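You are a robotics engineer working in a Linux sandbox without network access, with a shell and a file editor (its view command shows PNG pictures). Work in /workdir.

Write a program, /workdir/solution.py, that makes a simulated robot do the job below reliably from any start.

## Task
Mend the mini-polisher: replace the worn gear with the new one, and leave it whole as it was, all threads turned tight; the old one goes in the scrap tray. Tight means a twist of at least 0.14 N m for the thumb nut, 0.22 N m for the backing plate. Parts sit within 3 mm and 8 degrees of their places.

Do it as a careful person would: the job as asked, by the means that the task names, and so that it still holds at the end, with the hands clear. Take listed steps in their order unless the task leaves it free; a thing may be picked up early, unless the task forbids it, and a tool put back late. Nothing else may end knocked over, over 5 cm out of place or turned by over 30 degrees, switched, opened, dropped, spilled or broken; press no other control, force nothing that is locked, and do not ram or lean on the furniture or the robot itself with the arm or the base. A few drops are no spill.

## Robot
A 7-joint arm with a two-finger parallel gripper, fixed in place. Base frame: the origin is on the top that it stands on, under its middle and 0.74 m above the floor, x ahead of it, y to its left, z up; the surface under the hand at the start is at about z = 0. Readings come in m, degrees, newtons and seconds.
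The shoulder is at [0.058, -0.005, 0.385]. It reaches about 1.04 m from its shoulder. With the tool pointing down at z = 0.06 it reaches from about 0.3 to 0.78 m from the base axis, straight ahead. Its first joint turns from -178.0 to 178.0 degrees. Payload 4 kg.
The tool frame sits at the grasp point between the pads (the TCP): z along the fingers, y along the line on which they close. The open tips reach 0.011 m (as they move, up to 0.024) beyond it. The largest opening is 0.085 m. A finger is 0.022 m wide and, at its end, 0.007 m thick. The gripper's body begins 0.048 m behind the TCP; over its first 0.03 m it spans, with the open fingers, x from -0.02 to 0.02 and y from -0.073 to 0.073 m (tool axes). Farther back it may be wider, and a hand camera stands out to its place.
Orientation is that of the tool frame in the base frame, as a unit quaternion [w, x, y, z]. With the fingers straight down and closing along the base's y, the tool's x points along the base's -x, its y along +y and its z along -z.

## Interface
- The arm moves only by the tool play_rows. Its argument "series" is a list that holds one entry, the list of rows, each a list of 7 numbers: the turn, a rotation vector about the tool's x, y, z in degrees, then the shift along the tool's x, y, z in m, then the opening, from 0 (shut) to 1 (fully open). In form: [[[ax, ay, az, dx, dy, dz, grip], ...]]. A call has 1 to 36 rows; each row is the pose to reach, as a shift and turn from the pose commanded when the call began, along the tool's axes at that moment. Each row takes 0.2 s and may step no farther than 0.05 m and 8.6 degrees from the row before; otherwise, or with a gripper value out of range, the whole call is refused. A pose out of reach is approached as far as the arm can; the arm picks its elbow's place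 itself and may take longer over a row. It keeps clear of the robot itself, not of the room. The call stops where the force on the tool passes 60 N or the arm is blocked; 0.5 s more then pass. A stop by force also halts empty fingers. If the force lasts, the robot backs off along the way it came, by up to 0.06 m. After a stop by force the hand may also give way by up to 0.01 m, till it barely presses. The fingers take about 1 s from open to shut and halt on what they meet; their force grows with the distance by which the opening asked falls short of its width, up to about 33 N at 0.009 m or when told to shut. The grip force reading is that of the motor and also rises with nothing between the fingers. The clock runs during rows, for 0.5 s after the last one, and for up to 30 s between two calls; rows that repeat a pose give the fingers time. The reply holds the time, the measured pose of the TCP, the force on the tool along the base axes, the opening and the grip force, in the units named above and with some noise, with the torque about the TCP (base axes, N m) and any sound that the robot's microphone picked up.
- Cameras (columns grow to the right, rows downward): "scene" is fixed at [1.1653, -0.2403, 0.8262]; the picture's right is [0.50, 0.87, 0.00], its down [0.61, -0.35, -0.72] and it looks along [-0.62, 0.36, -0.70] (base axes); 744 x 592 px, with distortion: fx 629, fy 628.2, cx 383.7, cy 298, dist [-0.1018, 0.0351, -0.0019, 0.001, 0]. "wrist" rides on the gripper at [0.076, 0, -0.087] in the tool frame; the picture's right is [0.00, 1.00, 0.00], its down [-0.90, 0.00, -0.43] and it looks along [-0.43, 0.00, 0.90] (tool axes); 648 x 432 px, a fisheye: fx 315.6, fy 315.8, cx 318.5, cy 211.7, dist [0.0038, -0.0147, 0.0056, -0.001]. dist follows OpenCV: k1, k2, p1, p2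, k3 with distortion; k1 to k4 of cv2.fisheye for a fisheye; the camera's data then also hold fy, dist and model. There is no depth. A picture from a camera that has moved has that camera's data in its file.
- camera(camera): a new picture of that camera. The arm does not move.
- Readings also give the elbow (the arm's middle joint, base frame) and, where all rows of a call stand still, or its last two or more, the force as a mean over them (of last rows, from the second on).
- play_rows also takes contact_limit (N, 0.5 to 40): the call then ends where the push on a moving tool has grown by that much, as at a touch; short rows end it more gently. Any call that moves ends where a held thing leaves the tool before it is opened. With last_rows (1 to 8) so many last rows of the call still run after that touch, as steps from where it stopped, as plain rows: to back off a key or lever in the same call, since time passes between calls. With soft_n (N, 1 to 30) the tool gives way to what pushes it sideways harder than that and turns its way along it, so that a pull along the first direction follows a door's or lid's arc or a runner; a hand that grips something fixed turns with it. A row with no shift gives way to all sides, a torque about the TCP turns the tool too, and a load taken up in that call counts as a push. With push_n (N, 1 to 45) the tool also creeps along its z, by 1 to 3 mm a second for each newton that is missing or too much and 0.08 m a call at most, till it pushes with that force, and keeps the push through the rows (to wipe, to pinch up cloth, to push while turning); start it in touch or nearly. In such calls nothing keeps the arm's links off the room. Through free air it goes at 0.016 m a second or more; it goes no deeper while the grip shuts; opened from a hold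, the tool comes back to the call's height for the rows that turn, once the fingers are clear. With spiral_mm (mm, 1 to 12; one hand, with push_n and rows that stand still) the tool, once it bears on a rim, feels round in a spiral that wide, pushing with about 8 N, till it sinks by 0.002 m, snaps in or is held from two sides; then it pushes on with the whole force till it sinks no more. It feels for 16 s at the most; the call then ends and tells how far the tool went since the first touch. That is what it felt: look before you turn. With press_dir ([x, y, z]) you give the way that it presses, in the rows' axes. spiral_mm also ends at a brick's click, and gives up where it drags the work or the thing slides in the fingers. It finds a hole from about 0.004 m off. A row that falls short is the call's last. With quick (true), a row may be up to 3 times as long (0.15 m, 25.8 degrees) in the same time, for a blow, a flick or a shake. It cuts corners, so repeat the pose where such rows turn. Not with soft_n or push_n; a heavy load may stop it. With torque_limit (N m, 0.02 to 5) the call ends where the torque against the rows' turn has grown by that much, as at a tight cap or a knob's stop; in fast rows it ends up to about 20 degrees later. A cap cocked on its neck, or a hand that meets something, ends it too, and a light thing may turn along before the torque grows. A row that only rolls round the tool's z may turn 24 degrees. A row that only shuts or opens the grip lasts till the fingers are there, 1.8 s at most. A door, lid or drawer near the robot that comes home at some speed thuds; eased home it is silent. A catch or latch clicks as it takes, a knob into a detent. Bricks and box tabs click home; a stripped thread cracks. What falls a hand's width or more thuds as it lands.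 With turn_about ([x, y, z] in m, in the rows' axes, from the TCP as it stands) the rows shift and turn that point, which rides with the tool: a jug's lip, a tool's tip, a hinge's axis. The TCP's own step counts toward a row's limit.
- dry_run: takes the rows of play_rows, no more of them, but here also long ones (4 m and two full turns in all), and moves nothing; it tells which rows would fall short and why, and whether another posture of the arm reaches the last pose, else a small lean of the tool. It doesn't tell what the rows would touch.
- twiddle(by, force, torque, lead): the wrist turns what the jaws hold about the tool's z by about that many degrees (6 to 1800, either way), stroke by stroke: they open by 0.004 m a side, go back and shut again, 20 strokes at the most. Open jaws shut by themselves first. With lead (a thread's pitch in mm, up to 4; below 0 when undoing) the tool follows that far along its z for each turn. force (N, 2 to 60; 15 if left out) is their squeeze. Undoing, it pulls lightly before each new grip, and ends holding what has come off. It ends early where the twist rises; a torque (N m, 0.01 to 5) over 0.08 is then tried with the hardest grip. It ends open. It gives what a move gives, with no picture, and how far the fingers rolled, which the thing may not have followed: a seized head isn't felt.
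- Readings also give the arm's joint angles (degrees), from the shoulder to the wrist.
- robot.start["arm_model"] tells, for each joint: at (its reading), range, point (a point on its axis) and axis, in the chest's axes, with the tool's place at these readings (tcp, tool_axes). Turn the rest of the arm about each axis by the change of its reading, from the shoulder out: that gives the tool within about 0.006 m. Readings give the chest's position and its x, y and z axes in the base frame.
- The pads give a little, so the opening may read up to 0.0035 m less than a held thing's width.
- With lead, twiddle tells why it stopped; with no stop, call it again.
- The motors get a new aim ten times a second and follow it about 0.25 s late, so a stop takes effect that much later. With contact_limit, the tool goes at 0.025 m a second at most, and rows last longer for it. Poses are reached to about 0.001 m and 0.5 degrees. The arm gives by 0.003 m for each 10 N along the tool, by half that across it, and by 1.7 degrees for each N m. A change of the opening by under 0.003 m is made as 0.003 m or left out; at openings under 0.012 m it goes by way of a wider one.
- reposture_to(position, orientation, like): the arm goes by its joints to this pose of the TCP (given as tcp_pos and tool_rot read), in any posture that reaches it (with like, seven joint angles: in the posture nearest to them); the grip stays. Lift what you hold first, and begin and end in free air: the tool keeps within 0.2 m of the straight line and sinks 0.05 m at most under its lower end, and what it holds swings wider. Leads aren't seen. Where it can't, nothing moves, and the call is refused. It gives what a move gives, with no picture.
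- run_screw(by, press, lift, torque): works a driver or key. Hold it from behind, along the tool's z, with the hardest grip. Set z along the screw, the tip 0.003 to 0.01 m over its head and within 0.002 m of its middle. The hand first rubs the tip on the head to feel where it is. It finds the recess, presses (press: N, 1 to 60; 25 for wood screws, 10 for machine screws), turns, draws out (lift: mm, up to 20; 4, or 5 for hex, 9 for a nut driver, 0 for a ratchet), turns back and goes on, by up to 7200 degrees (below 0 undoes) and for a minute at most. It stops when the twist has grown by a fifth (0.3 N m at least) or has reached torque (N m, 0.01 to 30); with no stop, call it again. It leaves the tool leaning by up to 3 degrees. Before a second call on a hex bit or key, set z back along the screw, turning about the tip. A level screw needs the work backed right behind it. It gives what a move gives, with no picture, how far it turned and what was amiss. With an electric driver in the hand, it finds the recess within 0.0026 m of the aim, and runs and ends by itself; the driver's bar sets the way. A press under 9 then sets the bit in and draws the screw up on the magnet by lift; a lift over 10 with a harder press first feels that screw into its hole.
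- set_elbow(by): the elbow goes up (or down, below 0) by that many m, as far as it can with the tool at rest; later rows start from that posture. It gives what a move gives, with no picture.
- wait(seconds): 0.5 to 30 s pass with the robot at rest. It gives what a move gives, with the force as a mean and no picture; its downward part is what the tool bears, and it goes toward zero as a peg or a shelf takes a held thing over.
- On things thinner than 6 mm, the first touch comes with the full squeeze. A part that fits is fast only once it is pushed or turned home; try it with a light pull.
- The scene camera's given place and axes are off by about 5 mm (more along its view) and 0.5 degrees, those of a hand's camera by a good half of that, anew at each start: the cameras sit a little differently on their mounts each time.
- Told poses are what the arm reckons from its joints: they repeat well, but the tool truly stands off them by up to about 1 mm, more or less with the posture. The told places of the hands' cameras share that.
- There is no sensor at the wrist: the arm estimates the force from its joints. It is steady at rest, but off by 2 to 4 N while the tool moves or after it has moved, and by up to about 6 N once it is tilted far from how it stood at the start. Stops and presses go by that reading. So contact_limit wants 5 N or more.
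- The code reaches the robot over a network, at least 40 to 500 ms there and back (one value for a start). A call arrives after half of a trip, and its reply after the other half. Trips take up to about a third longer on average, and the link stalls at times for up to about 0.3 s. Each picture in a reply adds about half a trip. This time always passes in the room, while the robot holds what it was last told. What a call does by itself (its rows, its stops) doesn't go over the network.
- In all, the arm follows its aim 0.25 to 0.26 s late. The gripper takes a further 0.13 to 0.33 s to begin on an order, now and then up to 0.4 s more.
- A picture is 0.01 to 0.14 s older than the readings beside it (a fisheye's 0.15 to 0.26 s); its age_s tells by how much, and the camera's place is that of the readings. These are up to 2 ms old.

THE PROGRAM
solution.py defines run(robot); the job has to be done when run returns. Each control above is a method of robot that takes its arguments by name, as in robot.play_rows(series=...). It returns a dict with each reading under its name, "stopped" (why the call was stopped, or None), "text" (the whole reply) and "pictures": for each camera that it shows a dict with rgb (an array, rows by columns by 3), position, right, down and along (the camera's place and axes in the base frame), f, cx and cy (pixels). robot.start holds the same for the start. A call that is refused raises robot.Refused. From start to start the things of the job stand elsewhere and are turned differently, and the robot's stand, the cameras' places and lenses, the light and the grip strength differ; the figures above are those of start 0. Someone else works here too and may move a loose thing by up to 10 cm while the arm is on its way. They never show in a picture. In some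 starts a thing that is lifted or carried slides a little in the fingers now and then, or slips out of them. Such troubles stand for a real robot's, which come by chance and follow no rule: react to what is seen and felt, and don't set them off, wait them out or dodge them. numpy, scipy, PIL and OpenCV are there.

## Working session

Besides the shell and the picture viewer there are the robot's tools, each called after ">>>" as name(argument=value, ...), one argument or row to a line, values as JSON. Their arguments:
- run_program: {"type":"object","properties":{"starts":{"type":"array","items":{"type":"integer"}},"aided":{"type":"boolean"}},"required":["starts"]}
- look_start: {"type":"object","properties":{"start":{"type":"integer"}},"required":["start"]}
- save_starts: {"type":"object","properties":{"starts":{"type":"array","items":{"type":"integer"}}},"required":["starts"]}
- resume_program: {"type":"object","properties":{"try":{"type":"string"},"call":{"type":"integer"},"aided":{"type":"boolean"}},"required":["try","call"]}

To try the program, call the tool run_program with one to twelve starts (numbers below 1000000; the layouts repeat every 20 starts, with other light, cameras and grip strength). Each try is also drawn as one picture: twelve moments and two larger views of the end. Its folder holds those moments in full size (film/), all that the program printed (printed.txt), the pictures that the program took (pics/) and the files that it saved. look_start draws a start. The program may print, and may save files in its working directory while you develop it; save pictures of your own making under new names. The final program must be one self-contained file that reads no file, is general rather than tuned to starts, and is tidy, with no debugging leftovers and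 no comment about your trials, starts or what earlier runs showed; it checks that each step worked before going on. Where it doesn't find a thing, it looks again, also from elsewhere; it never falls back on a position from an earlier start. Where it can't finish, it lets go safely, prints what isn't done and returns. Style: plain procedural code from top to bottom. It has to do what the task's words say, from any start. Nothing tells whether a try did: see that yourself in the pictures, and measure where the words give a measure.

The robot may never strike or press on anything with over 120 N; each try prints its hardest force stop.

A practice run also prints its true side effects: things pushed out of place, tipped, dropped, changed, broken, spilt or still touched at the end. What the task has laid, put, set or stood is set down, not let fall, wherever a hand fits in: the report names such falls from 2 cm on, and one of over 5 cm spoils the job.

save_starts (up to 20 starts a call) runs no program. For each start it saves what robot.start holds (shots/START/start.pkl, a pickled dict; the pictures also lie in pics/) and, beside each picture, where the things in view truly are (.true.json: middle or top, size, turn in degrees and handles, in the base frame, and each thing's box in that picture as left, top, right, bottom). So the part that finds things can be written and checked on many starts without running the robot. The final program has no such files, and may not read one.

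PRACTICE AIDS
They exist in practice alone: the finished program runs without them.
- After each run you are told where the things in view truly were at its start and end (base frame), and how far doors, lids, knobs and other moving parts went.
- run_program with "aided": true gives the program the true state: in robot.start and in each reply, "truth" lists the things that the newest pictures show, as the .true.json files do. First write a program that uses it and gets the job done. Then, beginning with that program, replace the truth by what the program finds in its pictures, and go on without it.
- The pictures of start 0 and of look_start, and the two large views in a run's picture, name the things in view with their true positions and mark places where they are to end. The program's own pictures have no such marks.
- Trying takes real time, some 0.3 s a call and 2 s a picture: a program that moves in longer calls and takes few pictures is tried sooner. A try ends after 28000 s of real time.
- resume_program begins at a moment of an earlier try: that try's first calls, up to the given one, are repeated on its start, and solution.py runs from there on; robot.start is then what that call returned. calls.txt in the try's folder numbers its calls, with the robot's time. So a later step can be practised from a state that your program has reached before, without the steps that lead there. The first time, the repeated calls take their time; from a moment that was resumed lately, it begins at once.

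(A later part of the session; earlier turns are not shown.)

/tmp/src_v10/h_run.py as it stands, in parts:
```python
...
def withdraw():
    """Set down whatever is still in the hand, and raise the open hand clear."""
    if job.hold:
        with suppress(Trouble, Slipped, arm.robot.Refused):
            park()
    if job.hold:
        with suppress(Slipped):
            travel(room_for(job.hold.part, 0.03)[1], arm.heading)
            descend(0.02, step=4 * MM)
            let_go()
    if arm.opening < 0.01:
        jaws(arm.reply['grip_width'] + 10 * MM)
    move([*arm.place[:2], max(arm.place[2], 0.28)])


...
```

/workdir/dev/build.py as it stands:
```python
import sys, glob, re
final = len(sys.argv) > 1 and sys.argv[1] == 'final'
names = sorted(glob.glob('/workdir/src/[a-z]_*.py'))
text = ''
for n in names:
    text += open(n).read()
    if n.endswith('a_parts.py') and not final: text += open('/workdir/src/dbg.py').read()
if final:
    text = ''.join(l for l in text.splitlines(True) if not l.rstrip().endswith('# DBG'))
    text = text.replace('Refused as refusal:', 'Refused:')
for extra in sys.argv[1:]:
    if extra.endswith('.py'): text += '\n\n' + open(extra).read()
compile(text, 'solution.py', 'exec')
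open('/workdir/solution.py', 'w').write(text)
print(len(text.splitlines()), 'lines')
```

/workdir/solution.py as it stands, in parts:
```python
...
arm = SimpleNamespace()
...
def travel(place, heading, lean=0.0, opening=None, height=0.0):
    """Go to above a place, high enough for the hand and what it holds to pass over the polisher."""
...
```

```bash
cd /workdir && python3 - <<'E'
import sys
sys.path.insert(0,'dev')
s=open('src/h_run.py').read()
old="        with suppress(Slipped):\n            travel(room_for"
assert s.count(old)==1
s=s.replace(old,"        with suppress(Slipped, arm.robot.Refused):\n            travel(room_for")
open('src/h_run.py','w').write(s)
E
python3 dev/build.py final && python3 dev/tidy.py; cp solution.py /tmp/final_v6.py; wc solution.py; sed -n 1,420p solution.py
```

```text
1620 lines
long []
unused ['run']
spacing []
dbg []
 1620  9991 77565 solution.py
"""Mend the mini-polisher: strip it down, swap the worn gear for the new one and build it up again."""
import itertools
import math
from contextlib import suppress
from types import SimpleNamespace

import cv2
import numpy as np
from scipy.optimize import least_squares
from scipy.spatial.transform import Rotation

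MM = 0.001
FULL_OPENING = 0.085
BASE_AXIS = np.array([0.06, 0.0])
SHOULDER = np.array([0.06, 0.0, 0.385])
WRIST_TO_TCP = 0.31
STROKE = 300
SWING_HEIGHT = 0.24
UNFIT = 100.0

arm = SimpleNamespace()
job = SimpleNamespace()


class Trouble(Exception):
    """A step that cannot be finished."""


class Slipped(Exception):
    """The part is no longer between the fingers."""


def unit(degrees):
    return np.array([math.cos(math.radians(degrees)), math.sin(math.radians(degrees))])


def bearing_of(vector):
    return math.degrees(math.atan2(vector[1], vector[0]))


def wrap(degrees):
    return (degrees + 180) % 360 - 180


def length(vector):
    return float(np.linalg.norm(vector))


def layer(size, low, high, tint=None, offset=0):
    """A round or oblong slice of a part, in mm: the rims of its two faces, and its colour (None for a hole)."""
    if isinstance(size, tuple):
        outline = np.array([[1, 1], [-1, 1], [-1, -1], [1, -1]]) * size
    else:
        outline = np.array([size * unit(angle) for angle in range(0, 360, 15)])
    rims = [np.column_stack([outline + [0, offset], np.full(len(outline), z)]) for z in (low, high)]
    return SimpleNamespace(rims=np.array(rims) * MM, middle=(low + high) / 2 * MM, tint=tint)


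def bore(radius, low, high, offset=0):
    return [layer(radius, z, z, offset=offset) for z in (low - 0.1, high + 0.1)]


def part_model(name, width, span, height, seat, grasp, edges, face, layers, rests, waist,
               stud=0, pitch=0.0, thread=0.0, twist=0.0, push_fit=False, squeeze=0.0):
    """A part, in mm. It is gripped across `width`, with the fingertips `grasp` above its foot, and its foot belongs at
    the height `seat`, on the spindle or on a stud. From above it shows circular `edges` and a coloured ring (`face`).
    Once fallen, it comes to lie at one of the tilts in `rests`, of which the second is the steadiest but for upright,
    and is gripped by its `waist` (width, height)."""
    return SimpleNamespace(name=name, width=width * MM, span=span * MM, height=height * MM, seat=seat * MM,
                           grasp=grasp * MM, edges=[r * MM for r in edges],
                           face=(face[0] * MM, face[1] * MM, face[2]), layers=layers, rests=rests,
                           waist=(waist[0] * MM, waist[1] * MM), stud=stud,
                           pitch=pitch * MM, thread=thread * MM, twist=twist, push_fit=push_fit, squeeze=squeeze * MM)


PAD = part_model('foam pad', 56, 56, 22, 142.5, 4, [27.5], (0, 24, 'green'),
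                 [layer(26, 0, 2, 'pale'), layer(28, 2, 22, 'green')], (0, 90, 180), (56, 12), squeeze=42)
PLATE = part_model('backing plate', 50, 50, 23, 119, 13, [22.8, 24.8], (0, 20, 'dark'),
                   [layer(4, -0.1, -0.1), layer(11, 0, 13, 'dark'), layer(25, 13, 22.5, 'brass'),
                    layer(23, 22.5, 23, 'dark')], (0, 48, 90, 180), (50, 18), pitch=1.5, thread=5, twist=0.45)
COLLAR = part_model('dust collar', 32, 32, 12, 107, 1.5, [6, 15.6], (7.5, 14, 'blue'),
                    [layer(16, 0, 12, 'blue'), *bore(6, 0, 12)], (0, 90), (32, 6))
SEAL = part_model('grease seal', 27, 27, 8, 99, 1.2, [5.2, 13.2], (6.5, 12, 'pale'),
                  [layer(13.5, 0, 8, 'pale'), *bore(5.2, 0, 8)], (0, 90), (27, 4), push_fit=True)
RIGHT_NUT, LEFT_NUT = (part_model(name, 22, 22, 26, 83, 15, [3.45, 10.4], (4.5, 9.5, 'brass'),
                                  [layer(7.5, 0, 14, 'brass'), layer(11, 14, 26, 'brass'), *bore(3.4, 0, 26)],
                                  (0, 83, 180), (22, 20), stud=side, pitch=1, thread=6, twist=0.24)
                       for name, side in (('right thumb nut', -1), ('left thumb nut', 1)))
COVER = part_model('gear cover', 42, 113, 24, 75, 12, [6, 20.6], (8, 19, 'pale'),
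                   [layer(16, -0.1, -0.1), layer((11, 56.5), 0, 8, 'pale'), layer(29, 0, 8, 'pale'),
                    layer(21, 8, 24, 'pale'), layer(6, 24.1, 24.1), *bore(4, 0, 8, 46), *bore(4, 0, 8, -46)],
                   (0, 180), (58, 4))
BEARING = part_model('ball bearing', 30, 30, 9, 85, 1.2, [5, 7.8, 12.5, 14.6], (8.5, 11.8, 'blue'),
                     [layer(15, 0.2, 8.8, 'pale'), *(layer(12.5, z, z, 'blue') for z in (0.1, 8.9)),
                      *(layer(7.8, z, z, 'pale') for z in (0, 9)), *bore(5, 0, 9)], (0, 90), (30, 4.5), push_fit=True)
WORN_GEAR, NEW_GEAR = (part_model(name, 22, 51, 22, 63, 13, [5.5, 10.5], (6.5, 20, tint),
                                  [layer(26.3, 0, 9, tint), layer(10.5, 9, 22, tint), *bore(5.5, 0, 22)],
                                  (0, 142, 90, 180), (49, 4.5))
                       for name, tint in (('worn gear', 'brown'), ('new gear', 'brass')))
TAKING_APART = [PAD, PLATE, COLLAR, SEAL, RIGHT_NUT, LEFT_NUT, COVER, BEARING, WORN_GEAR]
PUTTING_TOGETHER = [NEW_GEAR, BEARING, COVER, LEFT_NUT, RIGHT_NUT, SEAL, COLLAR, PLATE, PAD]
ALL_PARTS = TAKING_APART + [NEW_GEAR]

SPINDLE_TOP, STUD_TOP, STUD_OFFSET, EAR_HEIGHT = 0.131, 0.095, 0.046, 0.008
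TRAY_AREA, TRAY_RIM, TRAY_FLOOR = 0.13 * 0.11, 0.03, 0.004
# The polisher as blocks: from, to (toward its tail), half width, height.
POLISHER_BLOCKS = [(-0.06, 0.25, 0.05, 0.01), (-0.035, 0.27, 0.035, 0.095), (-0.012, 0.012, 0.058, 0.11),
                   (-0.028, 0.028, 0.028, 0.165)]


# ---------------------------------------------------------------- cameras

def camera_pose(picture, mount=None):
    """Place and axes of the camera; those of the wrist camera are corrected by its measured mounting error."""
    place = np.array(picture['position'], float)
    axes = np.column_stack([picture['right'], picture['down'], picture['along']])
    if picture['model'] != 'fisheye':
        return place, axes
    mount = job.mount if mount is None else mount
    return place + axes @ mount[:3], axes @ Rotation.from_rotvec(mount[3:]).as_matrix()


def project(picture, points, mount=None):
    """Pixels of points that are given in the base frame."""
    place, axes = camera_pose(picture, mount)
    x, y, z = np.moveaxis((np.asarray(points, float) - place) @ axes, -1, 0)
    k = picture['dist']
    if picture['model'] == 'fisheye':
        off_axis = np.hypot(x, y)
        angle = np.arctan2(off_axis, z)
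        scale = angle * np.polyval([k[3], k[2], k[1], k[0], 1], angle ** 2) / np.maximum(off_axis, 1e-9)
        u, v = scale * x, scale * y
    else:
        x, y = x / np.maximum(z, 1e-3), y / np.maximum(z, 1e-3)
        r2 = np.minimum(x * x + y * y, 2.0)
        scale = np.polyval([k[4], k[1], k[0], 1], r2)
        u = x * scale + 2 * k[2] * x * y + k[3] * (r2 + 2 * x * x)
        v = y * scale + 2 * k[3] * x * y + k[2] * (r2 + 2 * y * y)
    return np.stack([picture['f'] * u + picture['cx'], picture['fy'] * v + picture['cy']], -1)


def sample(image, pixels):
    """Image values at a two-dimensional array of pixels; zero outside the image."""
    pixels = pixels.astype(np.float32)
    return cv2.remap(image, pixels[..., 0], pixels[..., 1], cv2.INTER_LINEAR)


def plan_view(picture, centre, height, half, cell):
    """The picture redrawn as a map of the level plane at that height, and the x, y of each of its cells."""
    steps = np.arange(-round(half / cell), round(half / cell) + 1) * cell
    places = np.stack(np.meshgrid(centre[0] + steps, centre[1] + steps), -1)
    points = np.dstack([places, np.full(places.shape[:2], height)])
    return sample(picture['rgb'].astype(np.float32), project(picture, points)), places


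def ramp(value, low, high):
    return np.clip((value - low) / (high - low), 0, 1)


def balanced(picture):
    """The picture without its colour cast: the bench and the other nearly grey things in it are made grey."""
    pixels = cv2.blur(picture['rgb'], (3, 3))[::4, ::4].reshape(-1, 3).astype(float)
    pixels = pixels[(pixels.min(1) > 80) & (pixels.max(1) < 250)]
    gain = np.ones(3)
    for spread in (1.45, 1.25, 1.15):
        greys = pixels[(pixels * gain).max(1) < spread * (pixels * gain).min(1)]
        if len(greys) > 300:
            cast = np.median(greys / greys[:, 1:2], 0)
            gain = cast.max() / cast
    return {**picture, 'rgb': np.clip(picture['rgb'] * gain, 0, 255).round().astype(np.uint8)}


def colour(image, name):
    """How surely each pixel has the named colour, from 0 to 1."""
    r, g, b = np.moveaxis(np.asarray(image, np.float32) + 6, -1, 0)
    if name == 'green':
        return ramp(g / np.maximum(r, b), 1.12, 1.3)
    if name == 'red':
        glare = 0.5 * ramp(r, 240, 258)
        return ramp((r / np.maximum(g, b) - 1) * (1 + glare), 0.15, 0.85) * ramp(r, 25, 50)
    if name == 'brass':
        glare = 0.25 * ramp(g, 215, 250)
        return ramp(np.minimum(r, 1.15 * g) / b + glare, 1.2, 1.45) * ramp(g / r, 0.52, 0.62) * ramp(r, 45, 80)
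    if name == 'blue':
        glare = 0.5 * ramp(b, 240, 258)
        return ramp((b / r - 1) * (1 + glare), 0.3, 0.6)
    if name == 'brown':
        return ramp(r / np.maximum(g, b), 1.15, 1.35) * ramp(g / r, 0.8, 0.7) * ramp(g, 110, 80)
    if name == 'dark':
        return ramp(np.maximum(np.maximum(r, g), b), 130, 95)
    if name == 'pale':
        dimmest = np.minimum(np.minimum(r, g), b)
        return ramp(np.maximum(np.maximum(r, g), b) / dimmest, 1.45, 1.25) * ramp(dimmest, 70, 110)
    raise ValueError(name)


def disc(radius, inner=-1.0):
    """A kernel that averages over a disc or ring; the radii are in cells."""
    steps = np.arange(-math.ceil(radius), math.ceil(radius) + 1)
    distance = np.hypot(*np.meshgrid(steps, steps))
    kernel = np.clip(radius + 0.5 - distance, 0, 1) * np.clip(distance - inner + 0.5, 0, 1)
    return (kernel / kernel.sum()).astype(np.float32)


def peaks(score, count, spacing):
    """The indices of the highest separate peaks of a map."""
    score, found = score.copy(), []
    for _ in range(count):
        row, column = np.unravel_index(np.argmax(score), score.shape)
        found.append((row, column))
        cv2.circle(score, (int(column), int(row)), int(spacing), -1e3, -1)
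    return found


def spot_polisher(picture):
    """Rough place of the spindle and heading of the tail: a green pad with a red body leading away from it."""
    cell = 3 * MM
    view, places = plan_view(picture, BASE_AXIS, 0.16, 0.95, cell)
    green = colour(view, 'green')
    score = cv2.filter2D(green, -1, disc(0.027 / cell)) - cv2.filter2D(green, -1, disc(0.062 / cell, 0.046 / cell))
    score = cv2.GaussianBlur(score, (0, 0), 1.5)
    red = colour(picture['rgb'], 'red')
    headings = np.arange(-180, 180, 2.0)
    along, across = (a.ravel() for a in np.meshgrid(np.linspace(0.08, 0.16, 9), np.linspace(-0.03, 0.03, 7)))
    best = (0.25, None)
    for peak in peaks(score, 4, 0.05 / cell):
        body = [places[peak] + np.outer(along, unit(h)) + np.outer(across, unit(h + 90)) for h in headings]
        body = np.dstack([body, np.full((len(headings), len(along)), 0.06)])
        redness = sample(red, project(picture, body)).mean(1)
        redness = sum(np.roll(redness, shift) for shift in range(-3, 4)) / 7
        merit = score[peak] * redness.max()
        if merit > best[0] and score[peak] > 0.6:
            best = (merit, (places[peak], headings[redness.argmax()]))
    return best[1]


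# ---------------------------------------------------------------- finding things in pictures

def circle_points(centre, radii, count=48):
    """Points on level circles about a centre, by radius and angle, and the outward direction for each angle."""
    angles = np.linspace(0, 2 * np.pi, count, endpoint=False)
    spokes = np.column_stack([np.cos(angles), np.sin(angles), np.zeros(count)])
    return np.asarray(centre) + np.multiply.outer(radii, spokes), spokes[:, :2]


def edge_grain(view):
    """The edges in a map as complex numbers: the angle is twice their direction, the size nears 1 for a clear edge."""
    smooth = cv2.GaussianBlur(np.sqrt(view), (0, 0), 0.8)
    slope = cv2.Sobel(smooth, -1, 1, 0) + 1j * cv2.Sobel(smooth, -1, 0, 1)
    grain = (slope ** 2).sum(2)
    return grain / (np.abs(grain) + 4)


def roundness(view, radii, cell):
    """For each cell of a map, how well the edges around it run along circles of these radii, from -1 to 1."""
    grain, scores = edge_grain(view), []
    for radius in radii:
        ring = disc(radius / cell + 0.7, radius / cell - 0.7)
        steps = np.arange(len(ring)) - len(ring) // 2
        twice = 2 * np.arctan2(steps[:, None], steps)
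        scores.append(cv2.filter2D(grain.real, -1, ring * np.cos(twice))
                      + cv2.filter2D(grain.imag, -1, ring * np.sin(twice)))
    return np.mean(scores, 0)


def fit_circles(picture, centre, radii):
    """Refine the centre of concentric level circles from their edges; also gives the share of edges that agree."""
    image = cv2.GaussianBlur(picture['rgb'].astype(np.float32), (0, 0), 0.5)
    centre, agreed = np.array(centre, float), 0.0
    for span in (1.6 * MM, 1.1 * MM, 0.9 * MM):
        offsets = np.linspace(-span, span, 25)
        rows, gaps, weights = [], [], []
        for index, radius in enumerate(radii):
            inner, spokes = circle_points(centre, radius + offsets - 0.4 * MM)
            outer, _ = circle_points(centre, radius + offsets + 0.4 * MM)
            contrast = np.linalg.norm(sample(image, project(picture, outer)) - sample(image, project(picture, inner)),
                                      axis=2)
            best = contrast.argmax(0)
            rows.append(np.hstack([spokes, np.tile(np.eye(len(radii))[index], (len(spokes), 1))]))
            gaps.append(offsets[best])
            weights.append(ramp(contrast.max(0), 4, 30) * (best > 0) * (best < len(offsets) - 1))
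        rows, gaps, weights = np.vstack(rows), np.concatenate(gaps), np.concatenate(weights)
        misfit = np.zeros(len(gaps))
        for _ in range(6):
            trust = weights / (1 + (misfit / (0.25 * MM)) ** 2)
            change = np.linalg.solve(rows.T * trust @ rows + 0.05 * np.eye(rows.shape[1]), rows.T * trust @ gaps)
            misfit = gaps - rows @ change
        centre[:2] += change[:2]
        agreed = float(np.mean((weights > 0.2) & (np.abs(misfit) < 0.4 * MM)))
    return centre, agreed


def whiteout(picture, part, place):
    """The share of the top rim of a part on the bench that is lost because both its sides are overexposed."""
    points, _ = circle_points([*place, part.height], np.array([sum(part.face[:2]) / 2, part.edges[-1] + 1.5 * MM]))
    return float(np.mean(sample(picture['rgb'], project(picture, points)).min((0, 2)) > 245))


def find_upright(picture, part, near, within, foot=0.0, by_colour=True):
    """The places of upright parts of that kind within some distance of `near`, with scores, the likeliest first."""
    cell = 0.8 * MM
    top = foot + part.height
    view, places = plan_view(picture, near, top, within + 0.03, cell)
    score = roundness(view, part.edges, cell) * (np.linalg.norm(places - near, axis=2) <= within)
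    if by_colour:
        inner, outer, tint = part.face
        score *= cv2.filter2D(colour(view, tint), -1, disc(outer / cell, inner / cell - 0.5))
    found = []
    for peak in peaks(score, 3, 0.012 / cell):
        if score[peak] > 0.3:
            centre, agreed = fit_circles(picture, [*places[peak], top], part.edges)
            found.append(SimpleNamespace(place=centre[:2], score=float(score[peak]), agreed=agreed))
    return found


def find_ears(picture, place, foot, expected):
    """The direction of the cover's ear that is nearest to the expected one, from the holes in its ears, or None."""
    cell = 0.6 * MM
    view, _ = plan_view(picture, place, foot + EAR_HEIGHT, STUD_OFFSET + 0.012, cell)
    directions = expected + np.arange(-90, 90, 1.0)
    spokes = np.array([unit(direction) for direction in directions]) * STUD_OFFSET / cell
    score = sample(roundness(view, [4 * MM], cell), len(view) // 2 + np.stack([spokes, -spokes]))
    best = np.argmax(score.sum(0) + score.max(0))
    if score[:, best].max() < 0.55:
        return None
    side = 1 if score[0, best] >= score[1, best] else -1
    hole = [*(place + side * STUD_OFFSET * unit(directions[best])), foot + EAR_HEIGHT]
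    hole, _ = fit_circles(picture, hole, [4 * MM])
    return expected + wrap(bearing_of(side * (hole[:2] - place)) - expected)


def find_tray(picture):
    """The middle of the red scrap tray, or None. Glare may pale it, so several degrees of redness are tried."""
    cell = 3 * MM
    red = colour(picture['rgb'], 'red')
    body = [[*on_polisher(x, y), z] for x in np.linspace(0.03, 0.275, 6) for y in (-0.036, 0.036) for z in (0.02, 0.1)]
    cv2.fillConvexPoly(red, cv2.convexHull(project(picture, body).astype(np.int32)), 0)
    view, places = plan_view({**picture, 'rgb': red}, job.spindle, TRAY_RIM, 0.6, cell)
    best = (0.5, None)
    for level in (0.85, 0.6, 0.3):
        patches = cv2.morphologyEx((view > level).astype(np.uint8), cv2.MORPH_OPEN, np.ones((5, 5)))
        count, labels = cv2.connectedComponents(patches)
        for label in range(1, count):
            inside = places[labels == label].astype(np.float32)
            middle, sides, _ = cv2.minAreaRect(inside)
            sizes = np.array([len(inside) * cell ** 2, sides[0] * sides[1]]) / TRAY_AREA
            merit = np.minimum(sizes, 1 / np.maximum(sizes, 1e-6)).min()
            if merit > best[0] and min(sides) > 0.085 and np.mean(view[labels == label] > 0.95) > 0.15:
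                best = (merit, np.array(middle))
    return best[1]


def bench_room(picture, centre, half):
    """A map of how far each place on the bench is from anything that is not bare top or mat, and its cells' x, y."""
    cell = 2 * MM
    view, places = plan_view(picture, centre, 0.0, half, cell)
    view = cv2.GaussianBlur(view, (0, 0), 0.9)
    edges = cv2.morphologyEx(np.log(view + 40), cv2.MORPH_GRADIENT, np.ones((3, 3))).max(2) > 0.11
    grey = (view.max(2) < 1.25 * view.min(2)) & (view.min(2) > 70)
    mat = (colour(view, 'blue') > 0.5) & (view[..., 2] > 55)
    bare = np.pad((grey | mat) & ~edges, 1).astype(np.uint8)
    return cv2.distanceTransform(bare, cv2.DIST_L2, 5)[1:-1, 1:-1] * cell, places


def stud_places(spindle, heading):
    return [spindle + side * STUD_OFFSET * unit(heading + 90) for side in (-1, 1)]


def fit_polisher(pictures, spindle, heading):
    """Fit the spindle's place, the polisher's heading and the camera's mounting error to the nuts in the pictures."""
    top = LEFT_NUT.seat + LEFT_NUT.height
    mount_spread = np.array([3 * MM] * 3 + [0.006] * 3)
    for within in (0.016, 0.005):
        sightings = []
        for picture in pictures:
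            for index, stud in enumerate(stud_places(spindle, heading)):
                for nut in find_upright(picture, LEFT_NUT, stud, within, LEFT_NUT.seat)[:1]:
                    if nut.score > 0.5 and nut.agreed > 0.6:
                        sightings.append((picture, index, project(picture, [*nut.place, top])))
        if len(sightings) < 6:
            return None

        def misfit(values):
            studs = stud_places(values[:2], values[2])
            pixels = [project(picture, [*studs[index], top], values[3:]) - seen for picture, index, seen in sightings]
            return np.concatenate([*pixels, 0.3 * values[3:] / mount_spread])

        fit = least_squares(misfit, [*spindle, heading, *job.mount], x_scale=[MM, MM, 1, *mount_spread],
                            loss='soft_l1', f_scale=0.7)
        spindle, heading, job.mount = fit.x[:2], fit.x[2], fit.x[3:]
    return (spindle, heading) if np.median(np.abs(fit.fun[:-6])) < 1.0 else None


# ---------------------------------------------------------------- finding parts that have fallen over

FINE_CELL = 0.8 * MM
FALSE_COLOURS = np.random.default_rng(1).uniform(0, 255, (20, 3)).astype(np.float32)


def surface_points(part, turn):
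    """Points on the rims of a turned part, measured from its middle."""
    return (np.vstack([one.rims.reshape(-1, 3) for one in part.layers]) - [0, 0, part.height / 2]) @ turn.T


def resting_turns(part):
    """The ways in which a part can lie on a level top."""
    turns = []
    for tilt in part.rests:
        directions = range(0, 360, 20) if tilt % 180 else range(0, 180, 8) if part is COVER else [0]
        turns += [Rotation.from_euler('ZY', [direction, tilt], degrees=True).as_matrix() for direction in directions]
    return turns


def tints_of(part):
    return sorted({one.tint for one in part.layers if one.tint})


def is_vacant(places, part):
    """Tells for each place whether none of the other parts is known to be there."""
    others = np.reshape([place for name, place in job.places.items() if name != part.name], (-1, 2))
```

>>> run_program(
  starts=[800,801,802,803,804,805,806,807,808,809],
)

```text
start 800: the program ran to its end; ended at 1337 s after 713 calls; force stops 0; side effects: none; picture: runs/076_start800/film.png
truly, at the start (base frame, m): new gear middle [0.314, 0.261, 0.011], turned 82.0 degrees; gear cover middle [0.49, 0.14, 0.087], turned 0.0 degrees; grease seal middle [0.49, 0.14, 0.103], turned 0.0 degrees; dust collar middle [0.49, 0.14, 0.113], turned 0.0 degrees; foam pad middle [0.49, 0.14, 0.154], turned 0.0 degrees; thumb nut middle [0.49, 0.094, 0.096], turned 0.0 degrees; thumb nut middle [0.49, 0.186, 0.096], turned 0.0 degrees; backing plate middle [0.49, 0.14, 0.13], turned 0.0 degrees; scrap tray top [0.855, 0.21, 0.004], turned 0.0 degrees
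truly, at the end (base frame, m): gear cover middle [0.49, 0.14, 0.087], turned 0.0 degrees; grease seal middle [0.491, 0.14, 0.103], turned 90.0 degrees; dust collar middle [0.491, 0.14, 0.113], turned 0.0 degrees; foam pad middle [0.489, 0.14, 0.153], turned 85.0 degrees; thumb nut middle [0.49, 0.094, 0.096], turned -81.0 degrees; thumb nut middle [0.49, 0.186, 0.096], turned 158.0 degrees; backing plate middle [0.49, 0.14, 0.13], turned 115.0 degrees; worn gear middle [0.839, 0.205, 0.015], turned 14.0 degrees; scrap tray top [0.855, 0.21, 0.004], turned 0.0 degrees; leaflet middle [0.586, 0.409, 0.133], turned 2.0 degrees
The new gear is in, the polisher is whole and tight, and the worn gear is in the scrap tray.

start 801: the program ran to its end; ended at 1203 s after 662 calls; force stops 0; side effects: none; picture: runs/076_start801/film.png
truly, at the start (base frame, m): new gear middle [0.584, 0.441, 0.011], turned -116.0 degrees; gear cover middle [0.39, 0.24, 0.087], turned 0.0 degrees; grease seal middle [0.39, 0.24, 0.103], turned 0.0 degrees; dust collar middle [0.39, 0.24, 0.113], turned 0.0 degrees; foam pad middle [0.39, 0.24, 0.154], turned 0.0 degrees; thumb nut middle [0.39, 0.194, 0.096], turned 0.0 degrees; thumb nut middle [0.39, 0.286, 0.096], turned 0.0 degrees; backing plate middle [0.39, 0.24, 0.13], turned 0.0 degrees; scrap tray top [0.755, 0.31, 0.004], turned 0.0 degrees; leaflet middle [0.292, 0.538, 0.133], turned 13.0 degrees
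truly, at the end (base frame, m): gear cover middle [0.39, 0.241, 0.087], turned 0.0 degrees; grease seal middle [0.39, 0.24, 0.103], turned 0.0 degrees; dust collar middle [0.39, 0.24, 0.113], turned 0.0 degrees; foam pad middle [0.39, 0.24, 0.153], turned 0.0 degrees; thumb nut middle [0.39, 0.194, 0.096], turned 11.0 degrees; thumb nut middle [0.39, 0.286, 0.096], turned -113.0 degrees; backing plate middle [0.39, 0.24, 0.13], turned 137.0 degrees; worn gear middle [0.743, 0.306, 0.015], turned 25.0 degrees; scrap tray top [0.755, 0.31, 0.004], turned 0.0 degrees; leaflet middle [0.292, 0.538, 0.133], turned 13.0 degrees
The new gear is in, the polisher is whole and tight, and the worn gear is in the scrap tray.

start 802: the program ran to its end; ended at 1285 s after 650 calls; force stops 0; side effects: none; picture: runs/076_start802/film.png
truly, at the start (base frame, m): new gear middle [0.361, 0.396, 0.011], turned -33.0 degrees; gear cover middle [0.39, 0.29, 0.087], turned 0.0 degrees; grease seal middle [0.39, 0.29, 0.103], turned 0.0 degrees; dust collar middle [0.39, 0.29, 0.113], turned 0.0 degrees; foam pad middle [0.39, 0.29, 0.154], turned 0.0 degrees; thumb nut middle [0.39, 0.244, 0.096], turned 0.0 degrees; thumb nut middle [0.39, 0.336, 0.096], turned 0.0 degrees; backing plate middle [0.39, 0.29, 0.13], turned 0.0 degrees; scrap tray top [0.755, 0.36, 0.004], turned 0.0 degrees; leaflet middle [0.375, 0.561, 0.133], turned 4.0 degrees
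truly, at the end (base frame, m): gear cover middle [0.391, 0.29, 0.087], turned 0.0 degrees; grease seal middle [0.391, 0.29, 0.103], turned 16.0 degrees; dust collar middle [0.391, 0.29, 0.113], turned 0.0 degrees; foam pad middle [0.389, 0.29, 0.153], turned -1.0 degrees; thumb nut middle [0.39, 0.244, 0.096], turned -145.0 degrees; thumb nut middle [0.39, 0.336, 0.096], turned -109.0 degrees; backing plate middle [0.39, 0.29, 0.13], turned 161.0 degrees; worn gear middle [0.743, 0.356, 0.015], turned 27.0 degrees; scrap tray top [0.755, 0.36, 0.004], turned 0.0 degrees; leaflet middle [0.375, 0.561, 0.133], turned 4.0 degrees
The new gear is in, the polisher is whole and tight, and the worn gear is in the scrap tray.

start 803: the program ran to its end; ended at 1303 s after 734 calls; force stops 0; side effects: none; picture: runs/076_start803/film.png
truly, at the start (base frame, m): new gear middle [0.309, -0.028, 0.011], turned -80.0 degrees; gear cover middle [0.49, 0.19, 0.087], turned 0.0 degrees; dust collar middle [0.49, 0.19, 0.113], turned 0.0 degrees; foam pad middle [0.49, 0.19, 0.154], turned 0.0 degrees; thumb nut middle [0.49, 0.144, 0.096], turned 0.0 degrees; thumb nut middle [0.49, 0.236, 0.096], turned 0.0 degrees; backing plate middle [0.49, 0.19, 0.13], turned 0.0 degrees; scrap tray top [0.855, 0.26, 0.004], turned 0.0 degrees
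truly, at the end (base frame, m): gear cover middle [0.49, 0.19, 0.087], turned 0.0 degrees; grease seal middle [0.491, 0.19, 0.103], turned 2.0 degrees; dust collar middle [0.49, 0.19, 0.113], turned 0.0 degrees; foam pad middle [0.489, 0.19, 0.153], turned 0.0 degrees; thumb nut middle [0.49, 0.144, 0.096], turned -36.0 degrees; thumb nut middle [0.49, 0.236, 0.096], turned 143.0 degrees; backing plate middle [0.49, 0.19, 0.13], turned 135.0 degrees; worn gear middle [0.838, 0.254, 0.015], turned 17.0 degrees; scrap tray top [0.855, 0.26, 0.004], turned 0.0 degrees; leaflet middle [0.487, 0.485, 0.133], turned 3.0 degrees
The new gear is in, the polisher is whole and tight, and the worn gear is in the scrap tray.

start 804: the program ran to its end; ended at 1141 s after 649 calls; force stops 0; side effects: none; picture: runs/076_start804/film.png
truly, at the start (base frame, m): new gear middle [0.389, -0.019, 0.011], turned -38.0 degrees; gear cover middle [0.49, 0.09, 0.087], turned 0.0 degrees; grease seal middle [0.49, 0.09, 0.103], turned 0.0 degrees; dust collar middle [0.49, 0.09, 0.113], turned 0.0 degrees; foam pad middle [0.49, 0.09, 0.154], turned 0.0 degrees; thumb nut middle [0.49, 0.044, 0.096], turned 0.0 degrees; thumb nut middle [0.49, 0.136, 0.096], turned 0.0 degrees; backing plate middle [0.49, 0.09, 0.13], turned 0.0 degrees; scrap tray top [0.855, 0.16, 0.004], turned 0.0 degrees
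truly, at the end (base frame, m): gear cover middle [0.49, 0.09, 0.087], turned 0.0 degrees; grease seal middle [0.491, 0.09, 0.103], turned 90.0 degrees; dust collar middle [0.491, 0.09, 0.113], turned 90.0 degrees; foam pad middle [0.489, 0.09, 0.153], turned 0.0 degrees; thumb nut middle [0.49, 0.044, 0.096], turned -89.0 degrees; thumb nut middle [0.49, 0.136, 0.096], turned -129.0 degrees; backing plate middle [0.49, 0.09, 0.13], turned 120.0 degrees; worn gear middle [0.837, 0.158, 0.015], turned 11.0 degrees; scrap tray top [0.855, 0.16, 0.004], turned 0.0 degrees; leaflet middle [0.493, 0.351, 0.133], turned 0.0 degrees
The new gear is in, the polisher is whole and tight, and the worn gear is in the scrap tray.

start 805: the program ran to its end; ended at 1363 s after 650 calls; force stops 0; side effects: none; picture: runs/076_start805/film.png
truly, at the start (base frame, m): new gear middle [0.076, -0.263, 0.011], turned -5.0 degrees; gear cover middle [0.19, -0.49, 0.087], turned -90.0 degrees; grease seal middle [0.19, -0.49, 0.103], turned -90.0 degrees; dust collar middle [0.19, -0.49, 0.113], turned -90.0 degrees; foam pad middle [0.19, -0.49, 0.154], turned -90.0 degrees; thumb nut middle [0.144, -0.49, 0.096], turned -90.0 degrees; thumb nut middle [0.236, -0.49, 0.096], turned -90.0 degrees; backing plate middle [0.19, -0.49, 0.13], turned -90.0 degrees; scrap tray top [0.26, -0.855, 0.004], turned -90.0 degrees; leaflet middle [0.454, -0.415, 0.133], turned -96.0 degrees
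truly, at the end (base frame, m): gear cover middle [0.19, -0.491, 0.087], turned -90.0 degrees; grease seal middle [0.19, -0.491, 0.103], turned -45.0 degrees; dust collar middle [0.19, -0.491, 0.113], turned -179.0 degrees; foam pad middle [0.19, -0.49, 0.153], turned -90.0 degrees; thumb nut middle [0.144, -0.49, 0.096], turned 156.0 degrees; thumb nut middle [0.236, -0.49, 0.096], turned 155.0 degrees; backing plate middle [0.19, -0.49, 0.13], turned 32.0 degrees; worn gear middle [0.255, -0.84, 0.015], turned -77.0 degrees; scrap tray top [0.26, -0.855, 0.004], turned -90.0 degrees; leaflet middle [0.454, -0.415, 0.133], turned -96.0 degrees
The new gear is in, the polisher is whole and tight, and the worn gear is in the scrap tray.

start 806: the program ran to its end; ended at 1427 s after 656 calls; force stops 0; side effects: none; picture: runs/076_start806/film.png
truly, at the start (base frame, m): new gear middle [0.138, -0.244, 0.011], turned -85.0 degrees; gear cover middle [0.14, -0.44, 0.087], turned -90.0 degrees; grease seal middle [0.14, -0.44, 0.103], turned -90.0 degrees; dust collar middle [0.14, -0.44, 0.113], turned -90.0 degrees; foam pad middle [0.14, -0.44, 0.154], turned -90.0 degrees; thumb nut middle [0.094, -0.44, 0.096], turned -90.0 degrees; thumb nut middle [0.186, -0.44, 0.096], turned -90.0 degrees; backing plate middle [0.14, -0.44, 0.13], turned -90.0 degrees; scrap tray top [0.21, -0.805, 0.004], turned -90.0 degrees; leaflet middle [0.387, -0.469, 0.133], turned -93.0 degrees
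truly, at the end (base frame, m): gear cover middle [0.139, -0.44, 0.087], turned -90.0 degrees; grease seal middle [0.139, -0.44, 0.103], turned -89.0 degrees; dust collar middle [0.14, -0.44, 0.113], turned 179.0 degrees; foam pad middle [0.139, -0.44, 0.153], turned -90.0 degrees; thumb nut middle [0.094, -0.44, 0.096], turned 119.0 degrees; thumb nut middle [0.186, -0.44, 0.096], turned -163.0 degrees; backing plate middle [0.14, -0.44, 0.13], turned 35.0 degrees; worn gear middle [0.206, -0.79, 0.015], turned -79.0 degrees; scrap tray top [0.21, -0.805, 0.004], turned -90.0 degrees; leaflet middle [0.387, -0.469, 0.133], turned -93.0 degrees
The new gear is in, the polisher is whole and tight, and the worn gear is in the scrap tray.

start 807: the program ran to its end; ended at 1241 s after 675 calls; force stops 0; side effects: none; picture: runs/076_start807/film.png
truly, at the start (base frame, m): new gear middle [0.398, 0.061, 0.011], turned 160.0 degrees; gear cover middle [0.39, 0.19, 0.087], turned 0.0 degrees; grease seal middle [0.39, 0.19, 0.103], turned 0.0 degrees; dust collar middle [0.39, 0.19, 0.113], turned 0.0 degrees; foam pad middle [0.39, 0.19, 0.154], turned 0.0 degrees; thumb nut middle [0.39, 0.144, 0.096], turned 0.0 degrees; thumb nut middle [0.39, 0.236, 0.096], turned 0.0 degrees; backing plate middle [0.39, 0.19, 0.13], turned 0.0 degrees; scrap tray top [0.755, 0.26, 0.004], turned 0.0 degrees; leaflet middle [0.444, 0.437, 0.133], turned 20.0 degrees
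truly, at the end (base frame, m): gear cover middle [0.39, 0.19, 0.087], turned 0.0 degrees; grease seal middle [0.39, 0.19, 0.103], turned 90.0 degrees; dust collar middle [0.39, 0.19, 0.113], turned 0.0 degrees; foam pad middle [0.39, 0.191, 0.153], turned 76.0 degrees; thumb nut middle [0.39, 0.144, 0.096], turned 130.0 degrees; thumb nut middle [0.39, 0.236, 0.096], turned -121.0 degrees; backing plate middle [0.39, 0.19, 0.13], turned 132.0 degrees; worn gear middle [0.74, 0.257, 0.015], turned 20.0 degrees; scrap tray top [0.755, 0.26, 0.004], turned 0.0 degrees; leaflet middle [0.444, 0.437, 0.133], turned 20.0 degrees
The new gear is in, the polisher is whole and tight, and the worn gear is in the scrap tray.

start 808: the program ran to its end; ended at 1360 s after 722 calls; force stops 0; side effects: none; picture: runs/076_start808/film.png
truly, at the start (base frame, m): new gear middle [0.313, 0.447, 0.011], turned 143.0 degrees; gear cover middle [0.34, 0.29, 0.087], turned 0.0 degrees; grease seal middle [0.34, 0.29, 0.103], turned 0.0 degrees; dust collar middle [0.34, 0.29, 0.113], turned 0.0 degrees; foam pad middle [0.34, 0.29, 0.154], turned 0.0 degrees; thumb nut middle [0.34, 0.244, 0.096], turned 0.0 degrees; thumb nut middle [0.34, 0.336, 0.096], turned 0.0 degrees; backing plate middle [0.34, 0.29, 0.13], turned 0.0 degrees; scrap tray top [0.705, 0.36, 0.004], turned 0.0 degrees
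truly, at the end (base frame, m): gear cover middle [0.34, 0.29, 0.087], turned 0.0 degrees; grease seal middle [0.34, 0.291, 0.103], turned 76.0 degrees; dust collar middle [0.34, 0.29, 0.113], turned 0.0 degrees; foam pad middle [0.339, 0.29, 0.153], turned 0.0 degrees; thumb nut middle [0.34, 0.244, 0.096], turned -53.0 degrees; thumb nut middle [0.34, 0.336, 0.096], turned -89.0 degrees; backing plate middle [0.34, 0.29, 0.13], turned 125.0 degrees; worn gear middle [0.693, 0.355, 0.015], turned 29.0 degrees; scrap tray top [0.705, 0.36, 0.004], turned 0.0 degrees; leaflet middle [0.353, 0.615, 0.133], turned 1.0 degrees
The new gear is in, the polisher is whole and tight, and the worn gear is in the scrap tray.

start 809: the program ran to its end; ended at 1336 s after 648 calls; force stops 0; side effects: none; picture: runs/076_start809/film.png
truly, at the start (base frame, m): new gear middle [0.177, 0.254, 0.011], turned 81.0 degrees; gear cover middle [0.39, 0.19, 0.087], turned 0.0 degrees; grease seal middle [0.39, 0.19, 0.103], turned 0.0 degrees; dust collar middle [0.39, 0.19, 0.113], turned 0.0 degrees; foam pad middle [0.39, 0.19, 0.154], turned 0.0 degrees; thumb nut middle [0.39, 0.144, 0.096], turned 0.0 degrees; thumb nut middle [0.39, 0.236, 0.096], turned 0.0 degrees; backing plate middle [0.39, 0.19, 0.13], turned 0.0 degrees; scrap tray top [0.755, 0.26, 0.004], turned 0.0 degrees; leaflet middle [0.496, 0.521, 0.133], turned -7.0 degrees
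truly, at the end (base frame, m): gear cover middle [0.39, 0.19, 0.087], turned 0.0 degrees; grease seal middle [0.391, 0.19, 0.103], turned 15.0 degrees; dust collar middle [0.39, 0.191, 0.113], turned 0.0 degrees; foam pad middle [0.39, 0.191, 0.153], turned 0.0 degrees; thumb nut middle [0.39, 0.144, 0.096], turned -93.0 degrees; thumb nut middle [0.39, 0.236, 0.096], turned -131.0 degrees; backing plate middle [0.39, 0.19, 0.13], turned 138.0 degrees; worn gear middle [0.741, 0.256, 0.015], turned 20.0 degrees; scrap tray top [0.755, 0.26, 0.004], turned 0.0 degrees; leaflet middle [0.496, 0.521, 0.133], turned -7.0 degrees
The new gear is in, the polisher is whole and tight, and the worn gear is in the scrap tray.
```

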